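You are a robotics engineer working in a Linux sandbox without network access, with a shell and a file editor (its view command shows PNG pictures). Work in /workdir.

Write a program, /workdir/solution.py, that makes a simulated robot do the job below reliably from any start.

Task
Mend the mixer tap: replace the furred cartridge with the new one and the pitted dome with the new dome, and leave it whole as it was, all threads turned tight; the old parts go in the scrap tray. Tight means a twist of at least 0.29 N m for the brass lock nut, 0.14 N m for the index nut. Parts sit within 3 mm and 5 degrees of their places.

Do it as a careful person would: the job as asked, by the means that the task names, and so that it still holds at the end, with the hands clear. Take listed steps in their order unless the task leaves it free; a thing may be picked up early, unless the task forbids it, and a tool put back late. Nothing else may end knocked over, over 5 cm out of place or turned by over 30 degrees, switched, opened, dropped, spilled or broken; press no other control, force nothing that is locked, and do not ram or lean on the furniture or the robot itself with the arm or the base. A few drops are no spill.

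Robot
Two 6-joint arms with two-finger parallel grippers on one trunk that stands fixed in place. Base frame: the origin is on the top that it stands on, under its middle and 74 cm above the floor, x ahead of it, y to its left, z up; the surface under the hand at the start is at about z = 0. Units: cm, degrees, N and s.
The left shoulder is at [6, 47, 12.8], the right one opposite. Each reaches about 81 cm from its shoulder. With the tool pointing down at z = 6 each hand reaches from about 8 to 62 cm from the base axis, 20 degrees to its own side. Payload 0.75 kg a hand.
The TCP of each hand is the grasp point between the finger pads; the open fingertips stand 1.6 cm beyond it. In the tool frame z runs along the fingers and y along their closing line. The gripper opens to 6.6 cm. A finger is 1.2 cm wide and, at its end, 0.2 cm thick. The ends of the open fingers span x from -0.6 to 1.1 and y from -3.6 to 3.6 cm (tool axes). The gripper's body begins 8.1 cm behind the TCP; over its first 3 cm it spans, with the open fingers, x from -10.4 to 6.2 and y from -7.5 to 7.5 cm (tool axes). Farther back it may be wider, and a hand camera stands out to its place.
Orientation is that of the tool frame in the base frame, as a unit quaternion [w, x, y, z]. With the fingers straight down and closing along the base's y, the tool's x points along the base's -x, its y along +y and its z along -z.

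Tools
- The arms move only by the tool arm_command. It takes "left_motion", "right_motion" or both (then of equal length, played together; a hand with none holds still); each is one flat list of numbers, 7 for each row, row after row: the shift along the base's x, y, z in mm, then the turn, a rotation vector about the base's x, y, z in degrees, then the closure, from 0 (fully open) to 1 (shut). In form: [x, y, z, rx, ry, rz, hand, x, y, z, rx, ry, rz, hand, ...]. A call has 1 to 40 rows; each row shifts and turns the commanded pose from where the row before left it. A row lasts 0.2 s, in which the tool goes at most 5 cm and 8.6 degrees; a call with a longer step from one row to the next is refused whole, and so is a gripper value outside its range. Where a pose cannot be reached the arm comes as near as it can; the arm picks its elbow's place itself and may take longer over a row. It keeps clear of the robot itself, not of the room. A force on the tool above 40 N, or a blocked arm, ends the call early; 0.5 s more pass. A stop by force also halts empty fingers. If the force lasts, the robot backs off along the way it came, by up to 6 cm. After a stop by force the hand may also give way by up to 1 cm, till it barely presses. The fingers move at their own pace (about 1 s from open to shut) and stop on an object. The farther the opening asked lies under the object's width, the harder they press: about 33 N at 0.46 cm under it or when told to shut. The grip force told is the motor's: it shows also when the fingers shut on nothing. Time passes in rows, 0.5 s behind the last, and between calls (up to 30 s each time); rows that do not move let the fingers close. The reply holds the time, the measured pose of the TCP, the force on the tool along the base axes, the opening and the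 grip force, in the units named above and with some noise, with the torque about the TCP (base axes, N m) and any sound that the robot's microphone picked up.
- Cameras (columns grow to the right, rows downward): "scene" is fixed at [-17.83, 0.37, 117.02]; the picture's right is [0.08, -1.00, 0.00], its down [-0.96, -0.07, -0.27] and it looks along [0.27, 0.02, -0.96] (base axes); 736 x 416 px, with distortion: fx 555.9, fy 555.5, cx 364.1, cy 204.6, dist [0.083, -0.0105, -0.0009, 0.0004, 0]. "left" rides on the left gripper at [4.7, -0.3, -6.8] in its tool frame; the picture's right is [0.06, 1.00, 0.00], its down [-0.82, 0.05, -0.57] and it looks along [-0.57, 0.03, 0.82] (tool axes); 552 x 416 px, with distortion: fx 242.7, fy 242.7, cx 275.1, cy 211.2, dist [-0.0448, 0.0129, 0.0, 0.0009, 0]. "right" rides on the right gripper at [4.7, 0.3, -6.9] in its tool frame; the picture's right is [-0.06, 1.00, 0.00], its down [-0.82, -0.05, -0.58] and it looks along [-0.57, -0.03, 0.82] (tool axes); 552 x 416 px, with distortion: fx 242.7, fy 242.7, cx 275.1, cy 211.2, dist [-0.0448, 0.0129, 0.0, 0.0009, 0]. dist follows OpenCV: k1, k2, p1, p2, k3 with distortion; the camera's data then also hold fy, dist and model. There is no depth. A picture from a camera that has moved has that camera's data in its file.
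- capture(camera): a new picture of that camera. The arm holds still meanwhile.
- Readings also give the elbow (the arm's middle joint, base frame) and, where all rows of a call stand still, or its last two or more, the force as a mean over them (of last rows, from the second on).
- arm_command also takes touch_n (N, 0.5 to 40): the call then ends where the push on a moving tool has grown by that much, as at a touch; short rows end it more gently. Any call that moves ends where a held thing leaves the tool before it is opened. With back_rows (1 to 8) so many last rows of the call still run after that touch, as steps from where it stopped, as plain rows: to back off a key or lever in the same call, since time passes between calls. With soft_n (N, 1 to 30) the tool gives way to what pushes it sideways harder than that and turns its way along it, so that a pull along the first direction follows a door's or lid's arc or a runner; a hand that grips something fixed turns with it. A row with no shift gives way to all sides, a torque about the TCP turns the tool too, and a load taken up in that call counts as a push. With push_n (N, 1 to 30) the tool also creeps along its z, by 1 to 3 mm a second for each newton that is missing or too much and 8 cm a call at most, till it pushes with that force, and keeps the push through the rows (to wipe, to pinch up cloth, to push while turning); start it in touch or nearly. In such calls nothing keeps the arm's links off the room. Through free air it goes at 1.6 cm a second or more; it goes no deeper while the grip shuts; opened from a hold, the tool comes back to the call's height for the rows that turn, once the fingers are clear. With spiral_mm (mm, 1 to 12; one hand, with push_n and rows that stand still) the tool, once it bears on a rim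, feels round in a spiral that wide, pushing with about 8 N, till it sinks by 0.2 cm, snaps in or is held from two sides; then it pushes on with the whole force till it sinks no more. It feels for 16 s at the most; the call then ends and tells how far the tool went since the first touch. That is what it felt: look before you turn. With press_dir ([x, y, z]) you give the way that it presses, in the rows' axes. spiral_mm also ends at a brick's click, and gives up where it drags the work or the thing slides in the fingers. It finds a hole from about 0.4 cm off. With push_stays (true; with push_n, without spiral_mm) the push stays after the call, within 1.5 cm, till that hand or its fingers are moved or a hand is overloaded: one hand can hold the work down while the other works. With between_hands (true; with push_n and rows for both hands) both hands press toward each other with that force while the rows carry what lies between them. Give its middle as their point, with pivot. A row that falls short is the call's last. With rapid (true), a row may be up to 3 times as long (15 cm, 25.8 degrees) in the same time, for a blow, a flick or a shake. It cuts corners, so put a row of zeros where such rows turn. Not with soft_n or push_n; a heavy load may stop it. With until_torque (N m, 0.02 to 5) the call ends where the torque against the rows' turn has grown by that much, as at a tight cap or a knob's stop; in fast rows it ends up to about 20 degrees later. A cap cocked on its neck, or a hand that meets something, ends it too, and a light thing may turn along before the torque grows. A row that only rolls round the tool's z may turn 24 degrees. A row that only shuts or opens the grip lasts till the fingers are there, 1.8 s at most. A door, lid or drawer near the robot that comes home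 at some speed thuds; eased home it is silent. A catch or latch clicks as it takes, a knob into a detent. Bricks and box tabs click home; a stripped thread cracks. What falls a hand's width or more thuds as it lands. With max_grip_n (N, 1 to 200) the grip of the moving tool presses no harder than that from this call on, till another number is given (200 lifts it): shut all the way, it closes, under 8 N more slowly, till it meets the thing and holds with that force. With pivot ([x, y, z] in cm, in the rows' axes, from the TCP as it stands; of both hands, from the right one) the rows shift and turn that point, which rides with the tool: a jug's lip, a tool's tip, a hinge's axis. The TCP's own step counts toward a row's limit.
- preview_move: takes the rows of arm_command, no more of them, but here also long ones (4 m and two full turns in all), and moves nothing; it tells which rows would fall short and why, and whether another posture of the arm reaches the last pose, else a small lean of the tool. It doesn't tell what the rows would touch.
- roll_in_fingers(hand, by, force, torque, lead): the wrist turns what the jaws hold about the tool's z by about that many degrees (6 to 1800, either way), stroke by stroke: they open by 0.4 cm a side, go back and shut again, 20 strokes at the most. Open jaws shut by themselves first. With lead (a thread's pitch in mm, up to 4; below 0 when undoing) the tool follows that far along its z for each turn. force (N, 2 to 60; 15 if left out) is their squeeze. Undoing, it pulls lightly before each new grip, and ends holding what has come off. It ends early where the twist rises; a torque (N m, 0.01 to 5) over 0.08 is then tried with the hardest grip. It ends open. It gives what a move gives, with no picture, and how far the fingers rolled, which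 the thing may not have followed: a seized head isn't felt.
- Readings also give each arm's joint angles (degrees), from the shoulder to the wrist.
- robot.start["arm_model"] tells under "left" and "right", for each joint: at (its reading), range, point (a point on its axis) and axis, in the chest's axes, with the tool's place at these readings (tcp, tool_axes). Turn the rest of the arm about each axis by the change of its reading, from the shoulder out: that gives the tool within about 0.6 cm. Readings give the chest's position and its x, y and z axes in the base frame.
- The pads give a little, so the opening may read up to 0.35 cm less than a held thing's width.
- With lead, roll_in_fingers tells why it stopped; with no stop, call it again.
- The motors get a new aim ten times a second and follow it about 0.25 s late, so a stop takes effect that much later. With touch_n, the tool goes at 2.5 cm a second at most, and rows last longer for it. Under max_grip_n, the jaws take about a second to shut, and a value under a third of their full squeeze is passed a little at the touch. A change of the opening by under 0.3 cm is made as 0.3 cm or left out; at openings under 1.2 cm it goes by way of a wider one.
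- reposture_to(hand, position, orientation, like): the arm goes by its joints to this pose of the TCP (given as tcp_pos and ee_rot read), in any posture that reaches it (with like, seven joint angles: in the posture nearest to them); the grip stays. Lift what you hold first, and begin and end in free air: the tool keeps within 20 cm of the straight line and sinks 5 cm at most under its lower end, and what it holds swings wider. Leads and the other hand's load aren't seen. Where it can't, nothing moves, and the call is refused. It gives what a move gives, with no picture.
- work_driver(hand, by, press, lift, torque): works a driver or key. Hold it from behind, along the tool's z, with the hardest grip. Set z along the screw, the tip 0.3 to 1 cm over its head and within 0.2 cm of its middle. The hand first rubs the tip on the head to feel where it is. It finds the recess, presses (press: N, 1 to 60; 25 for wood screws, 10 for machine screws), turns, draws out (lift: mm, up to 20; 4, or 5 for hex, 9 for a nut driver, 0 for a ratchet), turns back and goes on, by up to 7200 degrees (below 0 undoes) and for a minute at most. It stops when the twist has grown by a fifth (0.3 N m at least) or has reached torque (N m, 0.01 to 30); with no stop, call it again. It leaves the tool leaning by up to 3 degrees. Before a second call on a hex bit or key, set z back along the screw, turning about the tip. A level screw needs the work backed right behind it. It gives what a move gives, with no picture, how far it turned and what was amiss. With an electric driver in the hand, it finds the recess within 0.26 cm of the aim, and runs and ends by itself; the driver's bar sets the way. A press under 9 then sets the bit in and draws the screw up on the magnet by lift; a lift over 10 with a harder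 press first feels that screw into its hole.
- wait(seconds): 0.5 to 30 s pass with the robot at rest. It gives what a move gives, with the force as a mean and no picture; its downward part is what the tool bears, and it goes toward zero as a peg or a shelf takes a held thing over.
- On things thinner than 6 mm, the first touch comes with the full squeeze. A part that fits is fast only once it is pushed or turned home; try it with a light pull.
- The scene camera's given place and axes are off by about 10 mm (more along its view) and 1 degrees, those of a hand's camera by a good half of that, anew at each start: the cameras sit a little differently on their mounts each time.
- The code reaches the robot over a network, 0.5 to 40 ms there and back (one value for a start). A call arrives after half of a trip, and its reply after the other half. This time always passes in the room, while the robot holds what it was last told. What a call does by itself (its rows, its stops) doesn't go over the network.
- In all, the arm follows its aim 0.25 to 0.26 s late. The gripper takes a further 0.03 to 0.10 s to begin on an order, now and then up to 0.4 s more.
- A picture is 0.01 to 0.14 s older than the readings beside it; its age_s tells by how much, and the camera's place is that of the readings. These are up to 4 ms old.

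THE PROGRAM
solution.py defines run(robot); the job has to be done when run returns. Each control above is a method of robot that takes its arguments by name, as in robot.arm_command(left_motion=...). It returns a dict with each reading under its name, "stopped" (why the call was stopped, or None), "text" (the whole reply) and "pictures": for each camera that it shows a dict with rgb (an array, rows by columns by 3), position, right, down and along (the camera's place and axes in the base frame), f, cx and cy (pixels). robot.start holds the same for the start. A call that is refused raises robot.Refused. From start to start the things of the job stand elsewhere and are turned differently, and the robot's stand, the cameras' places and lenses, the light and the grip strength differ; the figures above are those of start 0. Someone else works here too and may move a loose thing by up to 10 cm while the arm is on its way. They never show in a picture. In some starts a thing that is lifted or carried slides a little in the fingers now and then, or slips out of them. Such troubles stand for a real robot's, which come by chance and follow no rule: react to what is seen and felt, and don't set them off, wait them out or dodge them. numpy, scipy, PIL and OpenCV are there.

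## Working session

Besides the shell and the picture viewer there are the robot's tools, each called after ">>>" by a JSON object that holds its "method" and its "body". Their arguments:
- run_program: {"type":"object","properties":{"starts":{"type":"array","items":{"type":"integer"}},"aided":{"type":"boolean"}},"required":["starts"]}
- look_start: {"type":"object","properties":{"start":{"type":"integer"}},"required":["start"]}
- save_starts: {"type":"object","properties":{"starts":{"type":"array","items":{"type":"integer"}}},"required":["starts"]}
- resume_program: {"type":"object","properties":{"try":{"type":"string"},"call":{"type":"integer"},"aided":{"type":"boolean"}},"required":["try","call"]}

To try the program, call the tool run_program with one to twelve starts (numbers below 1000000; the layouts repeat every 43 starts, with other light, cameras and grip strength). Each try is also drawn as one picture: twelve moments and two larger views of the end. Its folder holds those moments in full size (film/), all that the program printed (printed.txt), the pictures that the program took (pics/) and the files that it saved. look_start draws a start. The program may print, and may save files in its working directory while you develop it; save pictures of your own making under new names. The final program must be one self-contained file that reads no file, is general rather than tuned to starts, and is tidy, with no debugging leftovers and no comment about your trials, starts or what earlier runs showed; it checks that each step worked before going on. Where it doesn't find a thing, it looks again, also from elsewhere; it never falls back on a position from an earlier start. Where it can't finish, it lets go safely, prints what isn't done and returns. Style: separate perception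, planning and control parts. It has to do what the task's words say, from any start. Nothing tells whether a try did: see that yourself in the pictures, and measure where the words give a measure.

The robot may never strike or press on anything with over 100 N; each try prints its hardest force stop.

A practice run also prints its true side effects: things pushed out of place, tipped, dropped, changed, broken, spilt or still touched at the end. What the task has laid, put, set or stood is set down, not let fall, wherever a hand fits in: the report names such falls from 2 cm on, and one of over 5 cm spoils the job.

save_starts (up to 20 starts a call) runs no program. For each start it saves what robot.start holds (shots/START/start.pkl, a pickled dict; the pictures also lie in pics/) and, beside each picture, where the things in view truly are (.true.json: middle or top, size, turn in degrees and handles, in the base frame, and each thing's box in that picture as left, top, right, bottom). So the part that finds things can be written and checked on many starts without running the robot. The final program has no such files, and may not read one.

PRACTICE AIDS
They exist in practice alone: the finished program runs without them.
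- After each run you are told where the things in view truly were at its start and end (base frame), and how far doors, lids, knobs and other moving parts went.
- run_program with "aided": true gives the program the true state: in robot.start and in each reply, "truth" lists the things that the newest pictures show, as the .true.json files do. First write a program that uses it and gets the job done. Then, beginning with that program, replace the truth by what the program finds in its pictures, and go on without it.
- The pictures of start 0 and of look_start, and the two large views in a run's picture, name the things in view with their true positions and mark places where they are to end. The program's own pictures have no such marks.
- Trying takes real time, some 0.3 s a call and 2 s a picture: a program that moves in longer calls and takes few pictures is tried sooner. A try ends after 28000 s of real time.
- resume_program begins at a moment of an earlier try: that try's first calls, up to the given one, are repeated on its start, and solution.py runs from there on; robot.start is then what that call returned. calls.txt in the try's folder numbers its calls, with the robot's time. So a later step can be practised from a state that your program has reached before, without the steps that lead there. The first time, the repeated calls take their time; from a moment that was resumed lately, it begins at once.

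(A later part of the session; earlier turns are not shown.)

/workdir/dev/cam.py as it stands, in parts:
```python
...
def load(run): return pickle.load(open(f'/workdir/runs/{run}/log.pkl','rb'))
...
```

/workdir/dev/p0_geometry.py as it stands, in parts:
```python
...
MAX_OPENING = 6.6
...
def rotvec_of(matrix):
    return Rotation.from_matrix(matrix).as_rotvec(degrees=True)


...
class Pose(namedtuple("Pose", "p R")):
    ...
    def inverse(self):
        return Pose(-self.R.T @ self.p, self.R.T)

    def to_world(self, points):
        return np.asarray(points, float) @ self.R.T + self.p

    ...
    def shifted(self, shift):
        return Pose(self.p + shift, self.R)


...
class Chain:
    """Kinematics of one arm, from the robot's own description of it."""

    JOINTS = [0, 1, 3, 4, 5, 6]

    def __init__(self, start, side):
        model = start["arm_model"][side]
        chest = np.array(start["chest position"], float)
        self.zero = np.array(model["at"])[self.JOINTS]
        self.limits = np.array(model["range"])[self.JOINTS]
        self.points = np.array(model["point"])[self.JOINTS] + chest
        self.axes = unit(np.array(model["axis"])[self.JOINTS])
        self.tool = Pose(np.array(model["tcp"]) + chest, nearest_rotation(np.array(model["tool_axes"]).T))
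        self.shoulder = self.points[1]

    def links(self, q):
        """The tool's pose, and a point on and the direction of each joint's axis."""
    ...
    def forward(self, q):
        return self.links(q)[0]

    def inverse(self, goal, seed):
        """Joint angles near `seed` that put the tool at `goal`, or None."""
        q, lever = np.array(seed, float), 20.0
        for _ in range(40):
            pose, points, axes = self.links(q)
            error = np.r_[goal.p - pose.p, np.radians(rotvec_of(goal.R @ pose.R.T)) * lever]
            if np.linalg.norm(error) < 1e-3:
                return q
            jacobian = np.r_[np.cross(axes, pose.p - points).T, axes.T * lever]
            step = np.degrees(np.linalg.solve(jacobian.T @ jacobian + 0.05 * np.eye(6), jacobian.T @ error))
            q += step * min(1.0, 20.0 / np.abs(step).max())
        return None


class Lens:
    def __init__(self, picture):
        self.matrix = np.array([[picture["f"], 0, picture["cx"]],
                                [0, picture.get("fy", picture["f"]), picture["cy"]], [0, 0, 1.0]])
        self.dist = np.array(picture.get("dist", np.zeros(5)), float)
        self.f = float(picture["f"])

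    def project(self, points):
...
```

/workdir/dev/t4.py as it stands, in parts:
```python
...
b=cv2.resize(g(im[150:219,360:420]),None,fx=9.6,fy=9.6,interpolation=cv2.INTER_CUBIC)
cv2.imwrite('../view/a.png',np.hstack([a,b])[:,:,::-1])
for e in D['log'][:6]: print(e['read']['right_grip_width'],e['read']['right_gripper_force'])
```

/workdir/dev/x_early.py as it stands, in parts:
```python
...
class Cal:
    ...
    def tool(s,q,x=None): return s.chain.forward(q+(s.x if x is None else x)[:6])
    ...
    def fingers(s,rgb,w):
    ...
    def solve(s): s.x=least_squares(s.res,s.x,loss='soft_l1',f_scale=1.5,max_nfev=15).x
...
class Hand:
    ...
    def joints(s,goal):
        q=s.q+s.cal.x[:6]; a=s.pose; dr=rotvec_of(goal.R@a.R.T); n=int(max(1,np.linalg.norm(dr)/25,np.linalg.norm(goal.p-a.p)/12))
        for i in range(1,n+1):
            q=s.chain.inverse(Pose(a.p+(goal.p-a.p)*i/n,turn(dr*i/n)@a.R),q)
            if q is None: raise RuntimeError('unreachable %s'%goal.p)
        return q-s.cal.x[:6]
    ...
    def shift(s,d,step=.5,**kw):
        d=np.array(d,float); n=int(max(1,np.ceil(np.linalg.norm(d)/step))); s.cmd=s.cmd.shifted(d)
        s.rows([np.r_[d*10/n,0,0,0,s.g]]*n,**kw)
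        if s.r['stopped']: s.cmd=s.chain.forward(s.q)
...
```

```bash
cd /workdir; cat runs/013_start0/log.txt | cut -c1-260 | head -80; cat shots/0/pics/*scene*.true.json | head -150
```

```text
   TEXT ['taken']
   TEXT ['stops so far: 1, the hardest at 45 N']
   TEXT ['stops so far: 1, the hardest at 45 N']
206 up t 215.1 p [20.24 -5.04 25.48] z [ 0.    0.02 -1.  ] yaw 73.4 F [-3.6, -8.3, -6.1] T [0.04, -0.11, -0.02] w 5.36 18.4 lag [ 0.09 -0.97  3.39  2.96 -1.51 -0.29]
       pitted dome [19.0, -4.9, 23.7] [5.5, 5.5, 4.4] yaw -150.0 tilt 1 [21.4, 25.9]
   TEXT ['stops so far: 1, the hardest at 45 N']
   TEXT ['stops so far: 1, the hardest at 45 N']
   TEXT ['stops so far: 1, the hardest at 45 N']
   TEXT ['stops so far: 1, the hardest at 45 N']
   settle 2 [-0.14 -0.06 -0.52] [-0.3   1.16  3.44]
211 low t 221.2 p [ 29.64 -38.44   5.02] z [ 0.02  0.   -1.  ] yaw 26.6 F [1.7, 1.1, 1.0] T [0.01, 0.1, 0.05] w 5.36 18.4 lag [-3.14  1.92  2.34  3.83 -2.2  -4.82]
       pitted dome [28.9, -37.9, 3.3] [5.5, 5.5, 4.4] yaw 163.0 tilt 1 [1.0, 5.6]
   TEXT ['stops so far: 1, the hardest at 45 N']
213 down t 221.9 p [ 29.61 -38.5    4.27] z [ 0.02  0.01 -1.  ] yaw 26.2 F [-2.7, -0.1, 17.3] T [-0.12, 0.25, 0.15] w 5.36 18.5 lag [-3.12  3.18  2.52  3.92 -3.13 -4.97]
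       pitted dome [28.9, -37.9, 2.6] [5.5, 5.5, 4.4] yaw 163.0 tilt 0 [0.4, 4.8]
   TEXT ['stops so far: 1, the hardest at 45 N']
   TEXT ['stops so far: 1, the hardest at 45 N']
216 let go t 224.7 p [ 28.76 -37.51   9.47] z [ 0.02  0.02 -1.  ] yaw 28.6 F [0.0, -0.6, -4.0] T [0.01, -0.08, -0.04] w 6.59 0.1 lag [-2.27  0.81  1.52  3.3  -1.41 -4.61]
       pitted dome [28.9, -37.9, 2.6] [5.5, 5.5, 4.4] yaw 163.0 tilt 0 [0.4, 4.8]
   TEXT ['stops so far: 1, the hardest at 45 N']
   TEXT ['stops so far: 1, the hardest at 45 N']
   TEXT ['stops so far: 1, the hardest at 45 N']
   TEXT ['stops so far: 1, the hardest at 45 N']
   settle 3 [-0.05 -0.27  0.35] [ 0.67 -0.24 -0.74]
221 over nut t 230.9 p [20.09 -5.3  24.15] z [-0.   -0.01 -1.  ] yaw 73.7 F [2.4, 6.1, 2.1] T [0.08, -0.07, 0.07] w 6.59 0.0 lag [ 0.14 -2.43  4.82  2.99 -2.01  0.26]
       brass lock nut [19.0, -5.0, 14.6] [4.8, 4.8, 3.3] yaw -150.0 tilt 0 [13.0, 16.3]
   TEXT ['stops so far: 1, the hardest at 45 N']
   TEXT ['stops so far: 1, the hardest at 45 N']
224 side t 233.6 p [ 17.79 -13.86  16.42] z [ 0.17  0.48 -0.86] yaw 71.6 F [2.3, 4.7, 1.1] T [-0.04, 0.01, 0.08] w 6.59 0.0 lag [-0.32 -0.2   2.73  5.19 -2.16 -4.31]
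       brass lock nut [19.0, -5.0, 14.6] [4.8, 4.8, 3.3] yaw -150.0 tilt 0 [13.0, 16.3]
   TEXT ['stops so far: 1, the hardest at 45 N']
   TEXT ['stops so far: 1, the hardest at 45 N']
   TEXT ['stops so far: 1, the hardest at 45 N']
   TEXT ['stops so far: 1, the hardest at 45 N']
   TEXT ['stops so far: 1, the hardest at 45 N']
   TEXT ['stops so far: 1, the hardest at 45 N']
   settle 4 [-0.02  0.1   0.03] [ 0.13  0.05 -0.24]
   TEXT ['stops so far: 1, the hardest at 45 N']
   TEXT ['stops so far: 1, the hardest at 45 N']
   TEXT ['stops so far: 1, the hardest at 45 N']
   TEXT ['stops so far: 1, the hardest at 45 N']
   settle 4 [ 0.8   0.01 -0.34] [ 3.14 -3.06 -0.77]
236 at nut t 247.1 p [19.24 -5.58 15.84] z [-0.05 -0.06 -1.  ] yaw -46.2 F [3.9, 8.6, 1.0] T [-0.08, 0.05, -0.08] w 6.59 0.1 lag [ 1.08 -5.15  8.61  0.65 -8.68 -0.11]
       brass lock nut [19.0, -5.0, 14.6] [4.8, 4.8, 3.3] yaw -150.0 tilt 0 [13.0, 16.3]
   TEXT ['stops so far: 1, the hardest at 45 N']
238 gripped t 248.7 p [19.77 -5.19 15.78] z [-0.04 -0.03 -1.  ] yaw -46.3 F [5.6, 12.4, 0.1] T [0.24, -0.14, -0.03] w 4.68 32.7 lag [ 1.47 -5.24  8.7   0.86 -7.28  0.17]
       brass lock nut [19.0, -5.0, 14.6] [4.8, 4.8, 3.3] yaw -150.0 tilt 0 [13.0, 16.3]
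SAVED 239
   TEXT ['stops so far: 1, the hardest at 45 N']
240 r t 249.4 p [19.76 -5.2  15.78] z [-0.04 -0.03 -1.  ] yaw -43.8 F [3.4, 8.7, 0.4] T [0.31, -0.2, -0.21] w 4.68 33.2 lag [ 1.46 -5.22  8.67  0.86 -7.28 -0.34]
   TEXT ['stops so far: 1, the hardest at 45 N']
241 r t 250.3 p [19.74 -5.22 15.79] z [-0.04 -0.04 -1.  ] yaw -40.6 F [3.4, 10.5, 0.2] T [0.71, -0.41, -0.18] w 4.68 32.3 lag [ 1.4  -5.24  8.7   0.96 -7.38 -0.2 ]
       brass lock nut [19.0, -5.0, 14.7] [4.8, 4.8, 3.3] yaw -144.0 tilt 0 [13.0, 16.3]
   TEXT ['stops so far: 1, the hardest at 45 N']
243 r t 251.1 p [19.73 -5.24 15.79] z [-0.04 -0.04 -1.  ] yaw -37.5 F [5.4, 10.6, -0.5] T [0.64, -0.44, -0.16] w 4.68 33.2 lag [ 1.4  -5.19  8.63  0.96 -7.36 -0.1 ]
   TEXT ['stops so far: 1, the hardest at 45 N']
244 r t 251.8 p [19.72 -5.27 15.79] z [-0.04 -0.04 -1.  ] yaw -34.8 F [6.5, 15.2, 0.4] T [0.09, -0.01, -0.13] w 4.68 32.4 lag [ 1.26 -5.21  8.68  1.26 -7.49 -0.54]
       brass lock nut [19.0, -5.0, 14.7] [4.8, 4.8, 3.3] yaw -139.0 tilt 0 [13.0, 16.3]
   TEXT ['stops so far: 1, the hardest at 45 N']
246 r t 252.5 p [19.68 -5.34 15.77] z [-0.03 -0.04 -1.  ] yaw -26.6 F [5.9, 12.8, -0.1] T [0.25, -0.1, -0.17] w 4.68 32.0 lag [ 1.11 -4.98  8.3   1.57 -7.24 -0.57]
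   TEXT ['stops so far: 1, the hardest at 45 N']
247 r t 253.2 p [19.65 -5.38 15.77] z [-0.02 -0.05 -1.  ] yaw -18.8 F [6.0, 13.2, 0.0] T [0.3, 0.01, -0.12] w 4.68 33.3 lag [ 0.76 -5.02  8.35  2.26 -7.44 -1.13]
       brass lock nut [19.0, -5.0, 14.7] [4.8, 4.8, 3.3] yaw -123.0 tilt 0 [13.0, 16.3]
   TEXT ['stops so far: 1, the hardest at 45 N']
249 r t 253.9 p [19.61 -5.44 15.8 ] z [-0.02 -0.05 -1.  ] yaw -10.7 F [5.1, 11.2, 0.0] T [0.25, -0.11, -0.15] w 4.68 32.7 lag [ 0.65 -4.8   8.08  2.46 -7.28 -1.15]
   TEXT ['stops so far: 1, the hardest at 45 N']
250 r t 254.7 p [19.61 -5.5  15.79] z [-0.01 -0.04 -1.  ] yaw -2.8 F [5.8, 13.5, -0.4] T [-0.13, 0.05, -0.13] w 4.68 32.7 lag [ 0.49 -4.54  7.68  2.86 -6.94 -1.49]
       brass lock nut [19.0, -5.0, 14.7] [4.8, 4.8, 3.3] yaw -107.0 tilt 0 [13.0, 16.3]
   TEXT ['stops so far: 1, the hardest at 45 N']
252 r t 257.0 p [20.48 -5.62 15.96] z [-0.05  0.07 -1.  ] yaw -167.7 F [5.6, 8.6, -3.6] T [-0.53, -0.51, -0.2] w 4.72 33.5 lag [ 3.66 -1.17  2.94 -1.72 -0.3   1.67]
       brass lock nut [19.0, -5.0, 14.7] [4.8, 4.8, 3.3] yaw 88.0 tilt 0 [13.1, 16.4]
   TEXT ['stops so far: 1, the hardest at 45 N']
   TEXT ['stops so far: 1, the hardest at 45 N']
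   TEXT ['stops so far: 1, the hardest at 45 N']
   TEXT ['stops so far: 1, the hardest at 45 N']
   TEXT ['stops so far: 1, the hardest at 45 N']
   settle 3 [ 0.33  0.49 -1.59] [ 1.6  -2.01 -0.53]
   TEXT ['stops so far: 1, the hardest at 45 N']
   TEXT ['stops so far: 1, the hardest at 45 N']
260 rolled t 268.0 p [19.7  -5.84 17.63] z [-0.05  0.11 -0.99] yaw -166.9 F [1.5, 2.6, -4.7] T [0.23, -0.19, -0.15] w 4.75 10.9 lag [ 3.2  -0.82  3.05 -2.92 -0.7   2.13]
{"time_s": 0.0, "things": [{"name": "new cartridge", "centre": [7.4, -9.0, 5.0], "size": [3.5, 3.5, 10.0], "yaw": -125.0, "tilt": 0, "foot_top_z": [0.0, 10.0], "box": [414, 232, 434, 253]}, {"name": "new dome", "centre": [33.2, -14.1, 2.2], "size": [5.5, 5.5, 4.4], "yaw": -94.0, "tilt": 0, "foot_top_z": [0.0, 4.4], "box": [440, 116, 468, 145]}, {"name": "tap lever", "centre": [17.3, -2.0, 19.0], "size": [4.4, 11.2, 3.3], "yaw": -150.0, "tilt": 0, "foot_top_z": [17.3, 20.7], "box": [369, 150, 427, 184]}, {"name": "index nut", "centre": [19.0, -5.0, 20.5], "size": [2.4, 2.4, 1.6], "yaw": -150.0, "tilt": 0, "foot_top_z": [19.7, 21.3], "box": [409, 152, 422, 167]}, {"name": "pitted dome", "centre": [19.0, -5.0, 15.1], "size": [5.5, 5.5, 4.4], "yaw": -150.0, "tilt": 0, "foot_top_z": [12.9, 17.3], "box": [399, 156, 428, 186]}, {"name": "mixer scrap", "top": [26.5, -38.0, 0.4], "size": [13.4, 12.4], "yaw": -91.0}, {"name": "tap leaflet", "centre": [41.9, 30.2, 13.3], "size": [42.0, 19.3, 26.5], "yaw": -86.0, "tilt": 0, "foot_top_z": [0.0, 26.5], "box": [122, -11, 354, 122]}, {"name": "scrap tray", "centre": [26.5, -38.0, 1.3], "size": [14.0, 13.0, 2.5], "yaw": -91.0, "tilt": 0, "foot_top_z": [0.0, 2.5], "box": [529, 136, 600, 202]}, {"name": "large float", "centre": [0.0, -29.0, 1.3], "size": [5.4, 5.4, 2.6], "yaw": -79.0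, "tilt": 0, "foot_top_z": [0.0, 2.6], "box": [504, 275, 535, 303]}]}
```

View /workdir/start0/pics/000_scene.png

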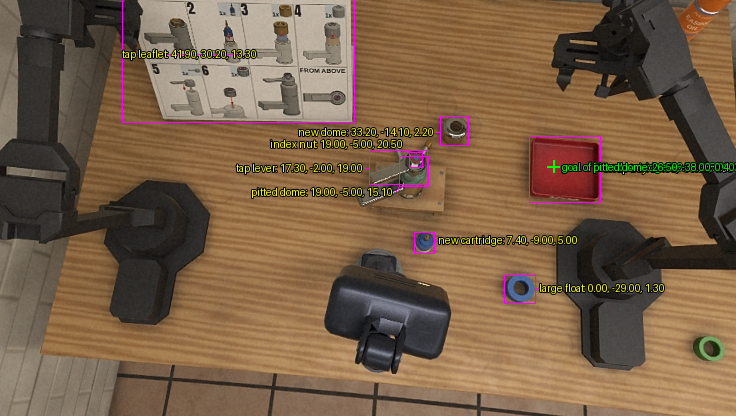

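```bash
cd /workdir; python3 - <<'E'
import pickle,glob,cv2,numpy as np,json
best=[]
for s in range(60):
    for f in glob.glob(f'shots/{s}/pics/*.true.json'):
        for t in json.load(open(f))['things']:
            if t['name']=='tap leaflet' and 'box' in t:
                l,tp,r,b=t['box']; im=cv2.imread(f.replace('.true.json','.png')); H,W=im.shape[:2]
                a=max(0,min(r,W)-max(l,0))*max(0,min(b,H)-max(tp,0))
                best.append((a,f,t['box']))
best.sort(reverse=True)
for b in best[:12]: print(b)
ims=[cv2.resize(cv2.imread(b[1].replace('.true.json','.png')),None,fx=1.4,fy=1.4,interpolation=cv2.INTER_CUBIC) for b in best[:40] if 'scene' not in b[1]][:4]
cv2.imwrite('view/a.png',np.vstack([np.hstack(ims[:2]),np.hstack(ims[2:4])]))
E
```

```text
(140490, 'shots/42/pics/000_left.true.json', [36, -2, 482, 315])
(111552, 'shots/26/pics/000_left.true.json', [-6, 28, 336, 360])
(109175, 'shots/34/pics/000_left.true.json', [86, 30, 483, 305])
(108474, 'shots/36/pics/000_left.true.json', [-6, 25, 358, 328])
(107525, 'shots/19/pics/000_left.true.json', [-6, 73, 391, 348])
(99822, 'shots/39/pics/000_left.true.json', [1, 59, 394, 313])
(93940, 'shots/2/pics/000_left.true.json', [4, 92, 389, 336])
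(91875, 'shots/45/pics/000_left.true.json', [18, 93, 393, 338])
(89859, 'shots/35/pics/000_left.true.json', [66, 87, 455, 318])
(87391, 'shots/13/pics/000_left.true.json', [-6, 98, 311, 379])
(86211, 'shots/56/pics/000_left.true.json', [-6, 91, 309, 370])
(85800, 'shots/40/pics/000_left.true.json', [4, 126, 334, 386])
```

View /workdir/view/a.png

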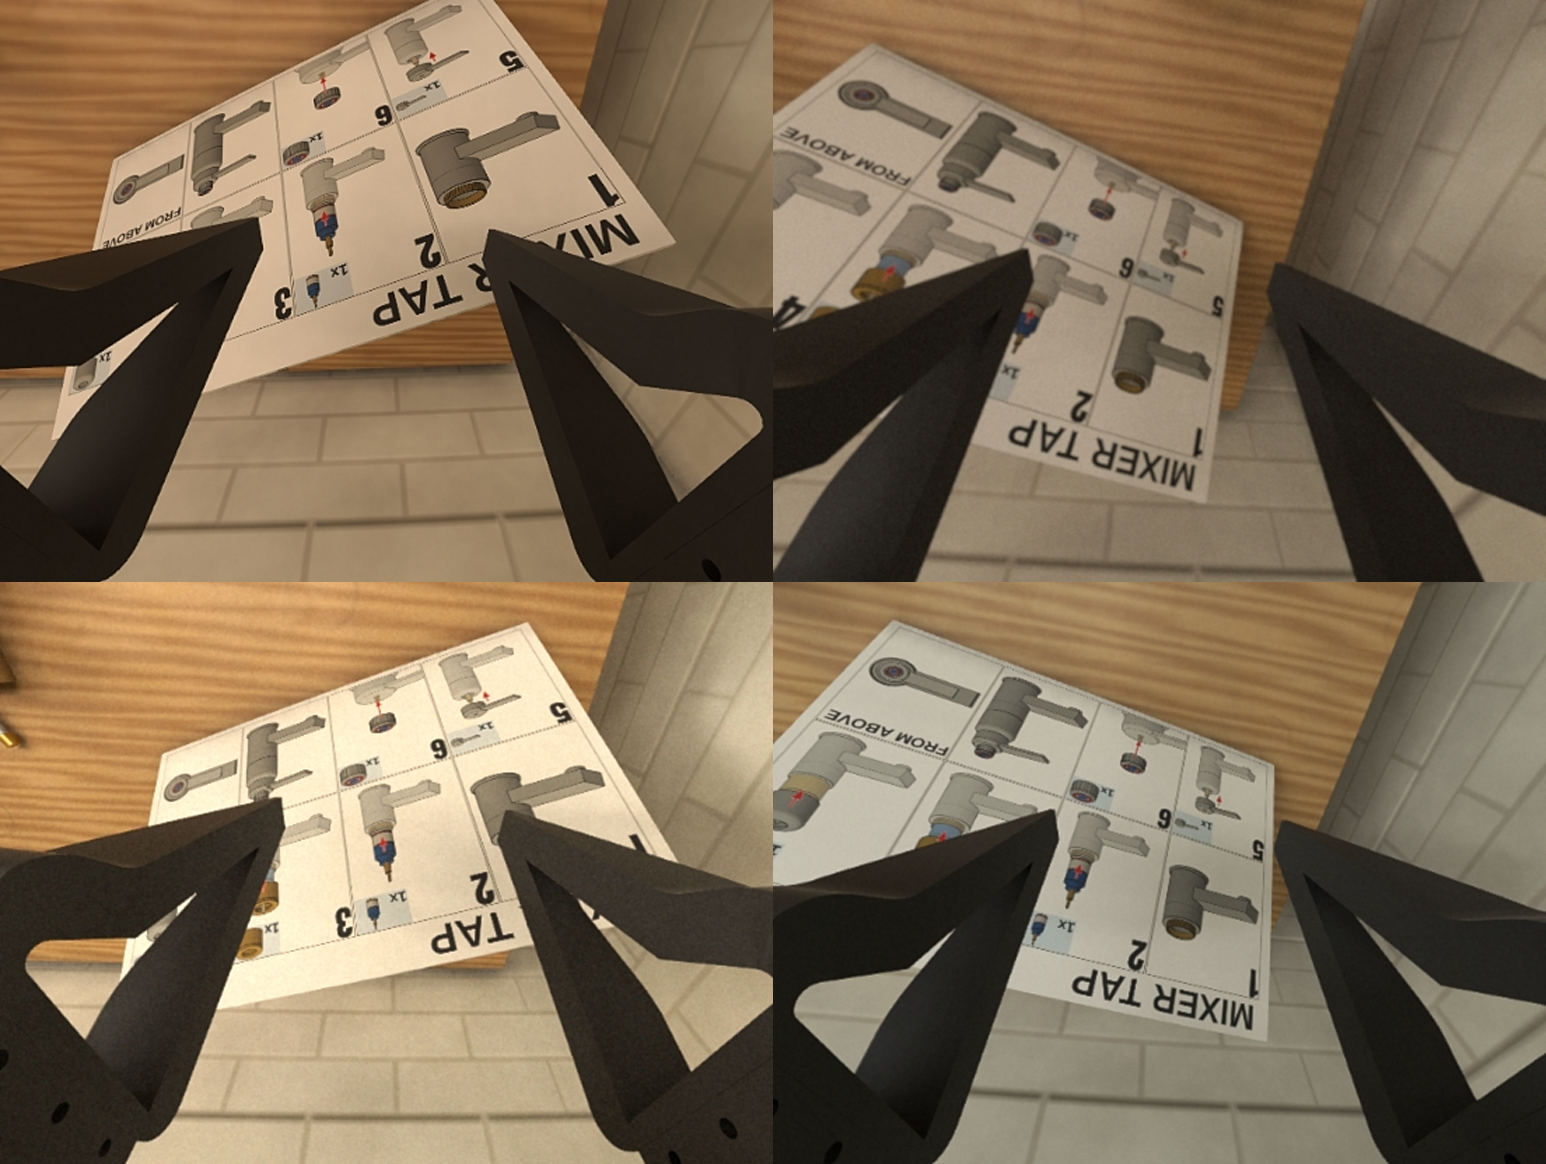

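```bash
cd /workdir; ls runs/012_start0 | head -20; sed -n 155,175p runs/012_start0/calls.txt | cut -c1-220; head -30 runs/012_start0/log.txt | cut -c1-250; python3 - <<'E'
import pickle,numpy as np
s=pickle.load(open('shots/0/start.pkl','rb'))
print(s['arm_model']['right'])
E
```

```text
calls.txt
film
film.png
log.txt
pics
pics.pkl
printed.txt
solution.py
state196.pkl
state204.pkl
155 172.6 s capture
156 173.4 s arm_command
157 174.1 s arm_command
158 174.8 s arm_command
159 174.8 s capture
160 175.5 s arm_command
161 176.2 s arm_command
162 176.2 s capture
163 178.8 s arm_command
164 180.7 s arm_command
165 181.6 s arm_command
166 182.3 s arm_command
167 183.1 s arm_command
168 183.1 s capture
169 183.8 s arm_command
170 184.5 s arm_command
171 184.5 s capture
172 186.0 s arm_command
173 187.2 s arm_command
174 187.2 s capture
175 189.1 s arm_command
161 up t 176.2 p [19.94 -5.48 25.18] z [-0.01 -0.   -1.  ] yaw -239.9 F [1.2, -0.1, -4.1] T [0.05, -0.05, -0.08] w 4.36 18.5 lag [ 0.19 -1.94 -0.56 -0.09 -0.48 -0.52]
       tap lever [17.2, -2.0, 24.7] [4.4, 11.2, 3.3] yaw -150.0 tilt 1 [22.9, 26.4]
   STOPPED stopped in row 1 (right hand): the held thing left the tool; the commanded pose is now the measured one
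   TEXT ['stopped in row 1 (right hand): the held thing left the tool; the commanded pose is now the measured one']
   settle 3 [-0.13 -0.1  -0.12] [-0.33  0.46 -0.04]
167 low t 183.1 p [ 42.13 -24.9    3.32] z [ 0.01  0.01 -1.  ] yaw -270.0 F [0.0, 0.0, 3.9] T [0.12, -0.1, 0.05] w 0.0 22.3 lag [-0.01  0.89  0.16 -0.    0.5   0.42]
       tap lever [39.4, -20.2, 1.7] [4.4, 11.2, 3.3] yaw 177.0 tilt 0 [0.0, 3.3]
170 down t 184.5 p [ 42.58 -24.97   2.33] z [ 0.02  0.01 -1.  ] yaw 89.5 F [7.1, 1.8, 16.4] T [-0.05, 0.05, 0.08] w 0.0 21.9 lag [0.44 2.08 0.78 0.35 0.55 0.3 ]
       tap lever [39.4, -20.2, 1.7] [4.4, 11.2, 3.3] yaw 177.0 tilt 0 [0.0, 3.3]
173 let go t 187.2 p [ 41.99 -24.53   6.31] z [ 0.01  0.01 -1.  ] yaw -269.9 F [-0.4, -0.8, -3.8] T [0.03, -0.04, -0.06] w 6.55 0.1 lag [ 0.27 -0.63 -0.7   0.2   0.18 -0.54]
       tap lever [36.7, -20.1, 1.7] [4.4, 11.2, 3.3] yaw 149.0 tilt 0 [0.0, 3.3]
   settle 3 [-0.05 -0.49 -0.87] [-1.95  0.75 -0.02]
178 over dome t 193.8 p [20.1  -5.08 25.37] z [ 0.01  0.03 -1.  ] yaw 73.0 F [1.9, 9.2, 3.3] T [-0.1, 0.0, -0.12] w 6.55 0.1 lag [-0.56 -2.22  2.3   1.13 -1.15 -0.6 ]
       brass lock nut [19.0, -5.0, 14.6] [4.8, 4.8, 3.3] yaw -150.0 tilt 0 [13.0, 16.3]
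       pitted dome [19.0, -5.0, 15.1] [5.5, 5.5, 4.4] yaw -150.0 tilt 0 [12.9, 17.3]
181 side t 196.7 p [ 17.79 -13.89  15.99] z [ 0.16  0.47 -0.87] yaw 72.3 F [1.8, 6.3, 1.2] T [-0.04, -0.07, 0.07] w 6.55 0.0 lag [-0.51 -0.56  0.99  1.78 -1.04 -1.55]
   settle 4 [0.07 0.03 0.  ] [ 0.48 -0.17 -0.04]
   settle 4 [-0.05  0.04  0.07] [-0.18 -0.26 -0.  ]
193 at dome t 207.7 p [20.09 -5.61 15.93] z [-0.  0. -1.] yaw 73.0 F [-0.6, 1.6, -2.4] T [-0.1, 0.02, 0.05] w 6.55 0.1 lag [-0.43 -1.67  0.47  0.92 -0.7   0.15]
       pitted dome [19.0, -5.0, 15.1] [5.5, 5.5, 4.4] yaw -150.0 tilt 0 [12.9, 17.3]
195 gripped t 208.8 p [20.12 -5.62 16.25] z [-0.  0. -1.] yaw 72.9 F [-0.4, -3.7, -0.3] T [0.05, 0.0, 0.09] w 5.36 18.7 lag [-0.47 -1.52  0.87  1.12 -1.14 -0.01]
       pitted dome [19.1, -5.1, 15.3] [5.5, 5.5, 4.4] yaw -150.0 tilt 0 [13.1, 17.5]
SAVED 196
197 pull t 209.5 p [20.12 -5.64 16.47] z [-0.  0. -1.] yaw 72.8 F [-1.4, -0.3, -4.3] T [0.15, -0.06, 0.09] w 5.36 18.6 lag [-0.42 -1.67  0.56  1.01 -0.89  0.04]
198 pull t 210.2 p [20.15 -5.59 17.12] z [-0.  0. -1.] yaw 72.6 F [-0.5, -1.8, -4.0] T [0.14, -0.02, 0.06] w 5.36 19.3 lag [-0.45 -1.73  0.92  1.09 -1.18 -0.1 ]
199 pull t 211.0 p [20.14 -5.62 17.53] z [-0. -0. -1.] yaw 72.6 F [-1.5, -0.6, -4.2] T [0.12, 0.02, 0.09] w 5.36 19.1 lag [-0.45 -1.74  0.76  1.09 -1.12 -0.  ]
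       pitted dome [19.1, -5.1, 16.6] [5.5, 5.5, 4.4] yaw -150.0 tilt 1 [14.3, 18.8]
201 pull t 211.7 p [20.15 -5.58 17.94] z [-0.  0. -1.] yaw 72.6 F [-0.8, -0.9, -3.9] T [0.11, -0.02, 0.06] w 5.36 18.7 lag [-0.45 -1.73  0.57  1.08 -0.85  0.1 ]
202 pull t 212.4 p [20.14 -5.57 18.46] z [-0. -0. -1.] yaw 72.5 F [-0.9, -1.9, -3.7] T [0.08, 0.0, 0.08] w 5.36 19.2 lag [-0.46 -1.79  0.7   1.07 -1.02  0.07]
203 pull t 213.1 p [20.16 -5.52 18.96] z [-0.  0. -1.] yaw 72.5 F [-0.2, -1.6, -4.3] T [0.07, 0.01, 0.09] w 5.36 19.0 lag [-0.46 -1.81  0.73  1.07 -0.93  0.17]
{'at': [35.88, -10.9, 0.0, 80.39, 0.14, 111.71, 35.76], 'range': [[-175.0, 175.0], [-104.0, 70.0], [0.0, 0.0], [2.0, 178.0], [-175.0, 175.0], [-105.0, 126.0], [-175.0, 175.0]], 'point': [[6.0, -47.0, -4.8], [6.0, -47.0, 0.0], [6.0, -47.0, 0.0], [6.14, -46.9, 30.59], [21.32, -35.92, 37.6], [28.91, -30.43, 41.1], [28.71, -30.54, 30.63]], 'axis': [[0.0, 0.0, 1.0], [-0.5861, 0.8102, 0.0], [0.0, 0.0, 0.0], [-0.5861, 0.8102, 0.0], [0.7588, 0.5489, 0.3505], [-0.5868, 0.8097, 0.0023], [-0.0182, -0.0103, -0.9998]], 'slides': [False, False, False, False, False, False, False], 'tcp': [28.55, -30.64, 21.13], 'tool_axes': [[-0.9998, -0.0022, 0.0174], [-0.0023, 0.9999, -0.0103], [-0.0174, -0.0103, -0.9998]]}
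```

```bash
cd /workdir; python3 - <<'E'
import json,glob,numpy as np
for s in range(43):
    T={}
    for k in (s,s+43):
      for f in glob.glob(f'shots/{k}/pics/*.true.json'):
        for t in json.load(open(f))['things']: T.setdefault(t['name'],t)
    def P(n):
        return np.array(T[n].get('centre',T[n].get('top'))[:2]) if n in T else np.array([np.nan]*2)
    tap=P('index nut') if 'index nut' in T else P('pitted dome'); R=np.array([6,-47]); L=np.array([6,47]); d=lambda a,b:np.linalg.norm(a-b)
    c,o,t=P('new cartridge'),P('new dome'),P('scrap tray')
    print('%2d tap %s r%.0f | cart %s r%.0f l%.0f t%.0f | dome %s r%.0f l%.0f t%.0f c%.0f| tray %s r%.0f | leaf %s %s'%(s,tap,d(tap,R),c,d(c,R),d(c,L),d(c,tap),o,d(o,R),d(o,L),d(o,tap),d(o,c),t,d(t,R),P('tap leaflet'),T.get('tap leaflet',{}).get('yaw')))
E
```

```text
 0 tap [19. -5.] r44 | cart [ 7.4 -9. ] r38 l56 t12 | dome [ 33.2 -14.1] r43 l67 t17 c26| tray [ 26.5 -38. ] r22 | leaf [41.9 30.2] -86.0
 1 tap [24.  0.] r50 | cart [30.6 12.4] r64 l42 t14 | dome [37.1 -9.6] r49 l65 t16 c23| tray [ 25.5 -28.1] r27 | leaf [40.4 41.1] -85.0
 2 tap [24.  0.] r50 | cart [11.9  0.1] r47 l47 t12 | dome [ 20.5 -13.2] r37 l62 t14 c16| tray [ 32.3 -31.6] r30 | leaf [42.8 39.8] -92.0
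 3 tap [19. -5.] r44 | cart [ 9.5 -6.8] r40 l54 t10 | dome [ 29.1 -22.3] r34 l73 t20 c25| tray [ 26.9 -38. ] r23 | leaf [45.7 16.8] -91.0
 4 tap [29. -5.] r48 | cart [ 51.4 -23.1] r51 l84 t29 | dome [ 10.9 -18.7] r29 l66 t23 c41| tray [ 24.8 -37.7] r21 | leaf [41.5 27.5] -83.0
 5 tap [24.  0.] r50 | cart [14.2 -2.5] r45 l50 t10 | dome [39.3 -8.5] r51 l65 t18 c26| tray [ 20.2 -24.7] r26 | leaf [53.5 33.7] -99.0
 6 tap [19. -5.] r44 | cart [ 29.4 -24.8] r32 l76 t22 | dome [ 6.8 -9.8] r37 l57 t13 c27| tray [ 16.5 -29.1] r21 | leaf [46.9 30.6] -78.0
 7 tap [24.  0.] r50 | cart [ 36.4 -11.4] r47 l66 t17 | dome [15.1 -7. ] r41 l55 t11 c22| tray [ 22.5 -31.9] r22 | leaf [nan nan] None
 8 tap [24. -5.] r46 | cart [ 27.8 -16.5] r37 l67 t12 | dome [ 16.4 -16.8] r32 l65 t14 c11| tray [ 32.2 -35.4] r29 | leaf [48.2 34.5] -86.0
 9 tap [34. -5.] r50 | cart [ 31.4 -18.4] r38 l70 t14 | dome [ 49.3 -12.5] r55 l74 t17 c19| tray [ 37.2 -37.9] r32 | leaf [nan nan] None
10 tap [24.  0.] r50 | cart [8.9 1.1] r48 l46 t15 | dome [41.7  0.2] r59 l59 t18 c33| tray [ 32.  -29.2] r32 | leaf [51.2 36.6] -93.0
11 tap [24.  0.] r50 | cart [ 24.5 -13.9] r38 l64 t14 | dome [ 48.4 -16.6] r52 l76 t30 c24| tray [ 20.8 -31. ] r22 | leaf [54.7 30.1] -71.0
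12 tap [29. -5.] r48 | cart [ 19.9 -21.7] r29 l70 t19 | dome [ 41.1 -22.1] r43 l78 t21 c21| tray [ 24.1 -38.1] r20 | leaf [50.6 15.5] -88.0
13 tap [34. -5.] r50 | cart [32.  10.9] r63 l44 t16 | dome [18.8 -0.1] r49 l49 t16 c17| tray [ 40.9 -22.5] r43 | leaf [52.3 33.4] -110.0
14 tap [24.  0.] r50 | cart [ 14.6 -12.4] r36 l60 t16 | dome [12.6  8.3] r56 l39 t14 c21| tray [ 30.5 -32.7] r28 | leaf [48.5 27. ] -89.0
15 tap [29. -5.] r48 | cart [ 45.6 -14.6] r51 l73 t19 | dome [ 54.7 -16. ] r58 l80 t28 c9| tray [ 27.2 -37.7] r23 | leaf [nan nan] None
16 tap [19. -5.] r44 | cart [ 27.7 -23.3] r32 l74 t20 | dome [ 28.1 -14.5] r39 l65 t13 c9| tray [ 23.7 -36.3] r21 | leaf [39.9 13.6] -76.0
17 tap [24.  0.] r50 | cart [  9.  -14.7] r32 l62 t21 | dome [39.2  4. ] r61 l54 t16 c36| tray [ 22.6 -31.4] r23 | leaf [54.7 31.4] -92.0
18 tap [24. -5.] r46 | cart [ 9.7 -7.3] r40 l54 t14 | dome [ 18.  -16.5] r33 l65 t13 c12| tray [ 34.  -30.9] r32 | leaf [54.  27.5] -106.0
19 tap [24.  0.] r50 | cart [  9.6 -11.4] r36 l59 t18 | dome [14.4 -0.7] r47 l48 t10 c12| tray [ 20.6 -29.3] r23 | leaf [42.1 39.7] -76.0
20 tap [29. -5.] r48 | cart [ 20.1 -18.5] r32 l67 t16 | dome [18.  5.] r53 l44 t15 c24| tray [ 37.1 -32.2] r34 | leaf [nan nan] None
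21 tap [24. -5.] r46 | cart [12.1 -9.5] r38 l57 t13 | dome [ 40.  -20.4] r43 l75 t22 c30| tray [ 25.2 -36.2] r22 | leaf [52.3 24. ] -84.0
22 tap [24.  0.] r50 | cart [32.4 -8.4] r47 l61 t12 | dome [13.4 -5.6] r42 l53 t12 c19| tray [ 18.9 -21.9] r28 | leaf [46.  27.5] -83.0
23 tap [19.  0.] r49 | cart [29.8 -6.6] r47 l59 t13 | dome [13.4 13.9] r61 l34 t15 c26| tray [ 26.6 -19.9] r34 | leaf [43.9 36. ] -109.0
24 tap [19. -5.] r44 | cart [ 18.1 -18.4] r31 l67 t13 | dome [ 27.1 -14.1] r39 l65 t12 c10| tray [ 31.9 -27.1] r33 | leaf [49.7 15.4] -107.0
25 tap [29. -5.] r48 | cart [11.3 -9.9] r37 l57 t18 | dome [ 32.3 -18.5] r39 l71 t14 c23| tray [ 28.8 -33.1] r27 | leaf [55.8 25.7] -91.0
26 tap [24. -5.] r46 | cart [9.  2.2] r49 l45 t17 | dome [46.5 -3.9] r59 l65 t23 c38| tray [ 21.  -27.2] r25 | leaf [40.4 35. ] -111.0
27 tap [19. -5.] r44 | cart [ 9.4 -1.5] r46 l49 t10 | dome [35.  -2.3] r53 l57 t16 c26| tray [ 21.9 -27. ] r26 | leaf [49.7 26.3] -91.0
28 tap [24.  0.] r50 | cart [10.8  5.9] r53 l41 t14 | dome [ 13.1 -10.2] r37 l58 t15 c16| tray [ 36.7 -24.3] r38 | leaf [46.2 30.4] -82.0
29 tap [19.  0.] r49 | cart [9.2 4. ] r51 l43 t11 | dome [ 28.1 -11.6] r42 l63 t15 c25| tray [ 14.  -26.3] r22 | leaf [51.3 29.3] -101.0
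30 tap [24. -5.] r46 | cart [ 19.9 -14.3] r36 l63 t10 | dome [  5.6 -13.8] r33 l61 t20 c14| tray [ 37.9 -22. ] r41 | leaf [39.1 26.1] -89.0
31 tap [29. -5.] r48 | cart [ 9.6 -2.8] r44 l50 t20 | dome [19.6 -4.3] r45 l53 t9 c10| tray [ 38.2 -35.4] r34 | leaf [55.2 26.4] -77.0
32 tap [29. -5.] r48 | cart [ 12.9 -15. ] r33 l62 t19 | dome [ 39.5 -14.5] r47 l70 t14 c27| tray [ 32.1 -29.8] r31 | leaf [50.1 35.8] -85.0
33 tap [24.  0.] r50 | cart [ 20.1 -14.3] r36 l63 t15 | dome [14.8 -2.4] r45 l50 t10 c13| tray [ 22.2 -29.2] r24 | leaf [49.1 38.3] -83.0
34 tap [24.  0.] r50 | cart [ 15.1 -21.8] r27 l69 t24 | dome [13.3 -6.6] r41 l54 t13 c15| tray [ 35.2 -21.5] r39 | leaf [38.8 43.9] -71.0
35 tap [24.  0.] r50 | cart [43.5 -6. ] r56 l65 t20 | dome [ 30.3 -14.8] r40 l66 t16 c16| tray [ 24.8 -31.8] r24 | leaf [42.6 42.7] -79.0
36 tap [19.  0.] r49 | cart [ 24.1 -12.5] r39 l62 t14 | dome [41.9 -0.7] r59 l60 t23 c21| tray [ 13.2 -26.3] r22 | leaf [40.1 38.6] -103.0
37 tap [29. -5.] r48 | cart [44.2 -7.3] r55 l66 t15 | dome [18.5 -5.9] r43 l54 t11 c26| tray [ 24.6 -38.3] r21 | leaf [60.8 26. ] -99.0
38 tap [24.  0.] r50 | cart [12.6 -3.8] r44 l51 t12 | dome [37.  -7.7] r50 l63 t15 c25| tray [ 36.3 -23.4] r38 | leaf [46.2 30.5] -76.0
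39 tap [14.  0.] r48 | cart [39.3 -4.2] r54 l61 t26 | dome [ 19.3 -14.5] r35 l63 t15 c22| tray [ 17.3 -27.2] r23 | leaf [37.4 37.1] -83.0
40 tap [24.  0.] r50 | cart [ 43.9 -16.6] r49 l74 t26 | dome [11.1 -6.4] r41 l54 t14 c34| tray [ 19.7 -26.7] r24 | leaf [51.2 33.7] -71.0
41 tap [24.  0.] r50 | cart [ 21.8 -14.9] r36 l64 t15 | dome [ 47.3 -13.8] r53 l74 t27 c26| tray [ 21.5 -28.2] r24 | leaf [40.6 40.4] -94.0
42 tap [19.  0.] r49 | cart [11.8  0.5] r48 l47 t7 | dome [  0.6 -12. ] r35 l59 t22 c17| tray [ 18.9 -28.3] r23 | leaf [35.1 40.5] -70.0
```

```bash
cd /workdir; cat > dev/p3_arm.py <<'E'


# ======================================================================================
# Control
# ======================================================================================


class Trouble(Exception):
    """A step did not work."""


class Slipped(Trouble):
    """The held thing has left the fingers."""


class Arm:
    """Moves one arm in the calibrated frame.

    A joint follows its aim only outside a window of friction and sag. The arm keeps track of
    the aim, learns the edges of each window, and aims past the goal by the edge it moves on.
    """

    WINDOWS = [[-0.4, -1.7, -0.85, -0.12, -0.45, -0.45], [0.3, -0.35, 0.4, 0.12, 0.05, 0.3]]
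    ROWS_PER_CALL = 40

    def __init__(self, robot, side, model):
        self.robot, self.side, self.model, self.chain = robot, side, model, model.chain
        self.edges = np.array(self.WINDOWS)
        self.closure, self.held = 0.0, None
        self.q = None
        self._read(robot.start)
        self.aim, self.anchored = self.q + self.edges.mean(0), False

    # --- readings ---

    def _read(self, reply):
        self.reply = reply
        self.q = self.chain.joints_in(reply)
        self.width = reply[self.side + "_grip_width"]
        self.force = np.array(reply[self.side + "_wrist_force"])
        self.torque = np.array(reply[self.side + "_wrist_torque"])

    @property
    def pose(self):
        return self.model.tool(self.q)

    @property
    def twist(self):
        """The torque that the hand exerts about its own axis, joint friction included."""
        return float(-self.torque @ self.chain.forward(self.q).R[:, 2])

    def _call(self, name, **arguments):
        """Returns False where the robot ended the call early and dropped its aim."""
        reply = getattr(self.robot, name)(**arguments)
        self._read(reply)
        complete = not reply["stopped"] and "commanded pose is now" not in reply["text"]
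        if not complete:
            self.aim, self.anchored = self.q.copy(), False
        if self.held is not None and self.width < self.held - 0.45:
            self.held = None
            raise Slipped("the part left the fingers")
        return complete

    def _send(self, rows, **options):
        for first in range(0, len(rows), self.ROWS_PER_CALL):
            motion = [float(v) for row in rows[first:first + self.ROWS_PER_CALL] for v in (*row, self.closure)]
            if not self._call("arm_command", **{self.side + "_motion": motion}, **options):
                return False
        return True

    def _follow(self, aims, **options):
        """Lead the aim through these joint angles, one row each where the row limits allow."""
        rows, q, pose = [], self.aim, self.chain.forward(self.aim)
        for aim in aims:
            end = self.chain.forward(aim)
            parts = int(max(np.linalg.norm(end.p - pose.p) / 4.5, np.linalg.norm(rotvec_of(end.R @ pose.R.T)) / 8.2)) + 1
            for k in range(1, parts + 1):
                step = self.chain.forward(q + (aim - q) * k / parts)
                rows.append(np.r_[(step.p - pose.p) * 10, rotvec_of(step.R @ pose.R.T)])
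                pose = step
            q = aim
        self.aim = np.array(q)
        return self._send(rows, **options)

    def anchor(self):
        """In free air: give the robot an absolute aim, so that it is known exactly again."""
        aim = self.q + self.edges.mean(0)
        aim[2] = max(aim[2], Chain.STRAIGHT_ELBOW)
        pose = self.chain.forward(aim)
        x, y, z, w = Rotation.from_matrix(pose.R).as_quat()
        self.aim, self.anchored = aim, True
        self._call("reposture_to", hand=self.side, position=[float(v) for v in pose.p],
                   orientation=[float(v) for v in (w, x, y, z)], like=[float(v) for v in np.insert(aim, 2, 0.0)])

    # --- moves ---

    def travel(self, path, learn=True, **options):
        """Run through these joint readings, each joint aimed on the edge that it moves on."""
        lag, last, aims = self.aim - self.q, self.q, []
        ways = np.zeros(6)
        for q in path:
            moving = np.abs(q - last) > 0.04
            if not aims:
                moving &= np.abs(path[min(2, len(path) - 1)] - last) > 0.07
            ways = np.where(moving, np.sign(q - last), ways)
            lag = np.where(moving, np.where(ways > 0, self.edges[1], self.edges[0]), lag)
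            if not aims:
                aims.append(last + lag)
            last = np.where(moving, q, last)
            aims.append(last + lag)
        before = self.q
        complete = self._follow(aims, **options)
        if complete and learn:
            self._learn(ways, self.q - before)
        return complete

    def _learn(self, ways, moved):
        lag = self.aim - self.q
        for joint in np.flatnonzero(ways):
            side = int(ways[joint] > 0)
            change = np.clip(lag[joint] - self.edges[side, joint], -0.8, 0.8)
            if abs(moved[joint]) > 0.1 or change * ways[joint] > 0:
                self.edges[side, joint] += 0.7 * change
            if abs(moved[joint]) > 4 and joint in (1, 2):
                self.edges[1 - side, joint] += 0.5 * change

    def glide(self, goal, step=3.0, **options):
        """Move the tool to `goal` along a straight line, `step` cm to a row."""
        path = self.model.line(self.q, goal, step)
        if path is None:
            raise Trouble("a pose is out of reach")
        return self.travel(path, **options)

    def error(self, goal, point=(0, 0, 0)):
        return goal.to_world(point) - self.pose.to_world(point)

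    def settle(self, goal, point=(0, 0, 0), within=0.04, tries=8):
        """Bring a point of the tool to where it is at `goal`; the last bit with the wrist alone."""
        for _ in range(tries):
            error = self.error(goal, point)
            lean = np.linalg.norm(rotvec_of(goal.R @ self.pose.R.T)[:2])
            if np.linalg.norm(error[:2]) > max(0.3, within) or abs(error[2]) > 0.25 or lean > 1.2:
                self.glide(goal, step=1.0)
            elif np.linalg.norm(error[:2]) > within:
                self.nudge(error, point)
            else:
                return True
        return np.linalg.norm(self.error(goal, point)[:2]) < 2 * within

    def nudge(self, shift, point=(0, 0, 0)):
        """Shift a point of the tool sideways by a little, with the two light wrist joints."""
        pose, points, axes = self.chain.links(self.q + self.model.offsets)
        jacobian = np.cross(axes[3:5], pose.to_world(point) - points[3:5])[:, :2].T
        q = self.q.copy()
        q[3:5] += np.clip(np.degrees(np.linalg.lstsq(jacobian, shift[:2], rcond=None)[0]), -1.5, 1.5)
        return self.travel([q])

    def press(self, shift, step=0.25):
        """Move the aim itself, which sets the force on whatever the tool bears against."""
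        pose, rows = self.chain.forward(self.aim), int(np.linalg.norm(shift) / step) + 1
        aims = [self.aim]
        for k in range(1, rows + 1):
            aims.append(self.chain.inverse(pose.shifted(np.asarray(shift) * k / rows), aims[-1]))
            if aims[-1] is None:
                raise Trouble("a pose is out of reach")
        return self._follow(aims[1:])

    def roll(self, angle, step=23.0):
        """Turn about the tool's own axis; positive is clockwise as the hand sees it."""
        rows = int(np.ceil(abs(angle) / step))
        axis = self.chain.forward(self.aim).R[:, 2]
        self.aim = self.aim + np.r_[np.zeros(5), angle]
        return self._send([np.r_[0, 0, 0, axis * angle / rows]] * rows)

    def rest(self, rows=3):
        return self._send([np.zeros(6)] * rows)

    def open(self, width=MAX_OPENING):
        self.held, self.closure = None, float(np.clip(1 - width / MAX_OPENING, 0, 1))
        self.rest(1)

    def close(self, force):
        """Shut the fingers on a thing; returns its width."""
        self.held, self.closure = None, 1.0
        self._send([np.zeros(6)], max_grip_n=force)
        return self.width
E
cat >> dev/p0_geometry.py <<'E'
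E
python3 - <<'E'
import re
p='/workdir/dev/p0_geometry.py'; s=open(p).read()
s=s.replace('''    JOINTS = [0, 1, 3, 4, 5, 6]

    def __init__(self, start, side):
''','''    JOINTS = [0, 1, 3, 4, 5, 6]
    STRAIGHT_ELBOW = 14.0

    def __init__(self, start, side):
        self.side = side
''')
s=s.replace('''            q += step * min(1.0, 20.0 / np.abs(step).max())
        return None
''','''            q += step * min(1.0, 20.0 / np.abs(step).max())
        return None

    def joints_in(self, reply):
        """The joint readings of a reply, refined by its finer reading of the tool's place."""
        q = np.array(reply[self.side + "_joint angles"])[self.JOINTS]
        pose, points, axes = self.links(q)
        jacobian = np.radians(np.cross(axes, pose.p - points).T)
        gap = np.array(reply[self.side + "_tcp_pos"]) - pose.p
        return q + jacobian.T @ np.linalg.solve(jacobian @ jacobian.T + 0.02 * np.eye(3), gap)
''')
open(p,'w').write(s)
E
python3 - <<'E'
import sys,pickle,numpy as np
exec(open('/workdir/dev/p0_geometry.py').read())
np.set_printoptions(precision=3,suppress=True)
for st in (0,1,9):
    s=pickle.load(open(f'/workdir/shots/{st}/start.pkl','rb')); ch=Chain(s,'right'); print(s['chest position'],s['chest axes'],ch.axes[5]@ch.tool.R[:,2])
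s=pickle.load(open(f'/workdir/shots/0/start.pkl','rb')); ch=Chain(s,'right')
P=pickle.load(open('/workdir/runs/010_start0/pics.pkl','rb'))
for p in P[:30:2]:
    r=p['read']; q=np.array(r['right_joint angles'])[Chain.JOINTS]; print(q, ch.forward(q).p-r['right_tcp_pos'], ch.joints_in(r)-q)
E
```

```text
[0.02, -0.01, 12.79] [[1.0, -0.0004, 0.0], [0.0004, 1.0, 0.0], [0.0, 0.0, 1.0]] 0.9999996707551828
[-0.02, 0.01, 12.79] [[1.0, -0.0004, 0.0], [0.0004, 1.0, 0.0], [0.0, 0.0, 1.0]] 0.9999996911696203
[0.01, -0.0, 12.79] [[1.0, 0.0, 0.0], [0.0, 1.0, 0.0], [0.0, 0.0, 1.0]] 0.9999997110857058
[73.1  3.6 78.4  0.1 99.1 -0.2] [ 0.038 -0.023  0.015] [ 0.051  0.023 -0.     0.027 -0.014 -0.   ]
[ 72.5   7.2  75.8   0.2  97.7 -50.4] [-0.028 -0.023 -0.036] [-0.022 -0.008 -0.057 -0.011 -0.039  0.   ]
[ 73.   17.6  62.6   0.  100.4  -0.3] [ 0.065 -0.006 -0.018] [ 0.067 -0.025  0.004  0.03   0.018 -0.   ]
[ 72.7  12.2  69.6   0.2  97.9 109.7] [ 0.076 -0.04  -0.007] [ 0.092  0.006 -0.022  0.043 -0.021  0.   ]
[ 71.   15.1  71.5   4.4  93.5 114. ] [-0.009 -0.018 -0.03 ] [-0.004 -0.012 -0.039 -0.    -0.025 -0.   ]
[  71.    14.9   71.8    4.2   93.1 -125.1] [ 0.009 -0.02  -0.039] [ 0.015 -0.023 -0.04   0.009 -0.02   0.   ]
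[  70.8   15.3   71.2    4.7   93.9 -126. ] [ 0.013 -0.032  0.025] [ 0.024  0.043 -0.016  0.011 -0.037  0.   ]
[  71.    15.9   70.1    4.2   95.  -125.9] [-0.027  0.001 -0.069] [-0.028 -0.058 -0.046 -0.011 -0.005 -0.   ]
[  70.9   15.5   70.7    4.4   94.4 -125.8] [ 0.005 -0.03  -0.024] [ 0.014 -0.002 -0.043  0.008 -0.034  0.   ]
```

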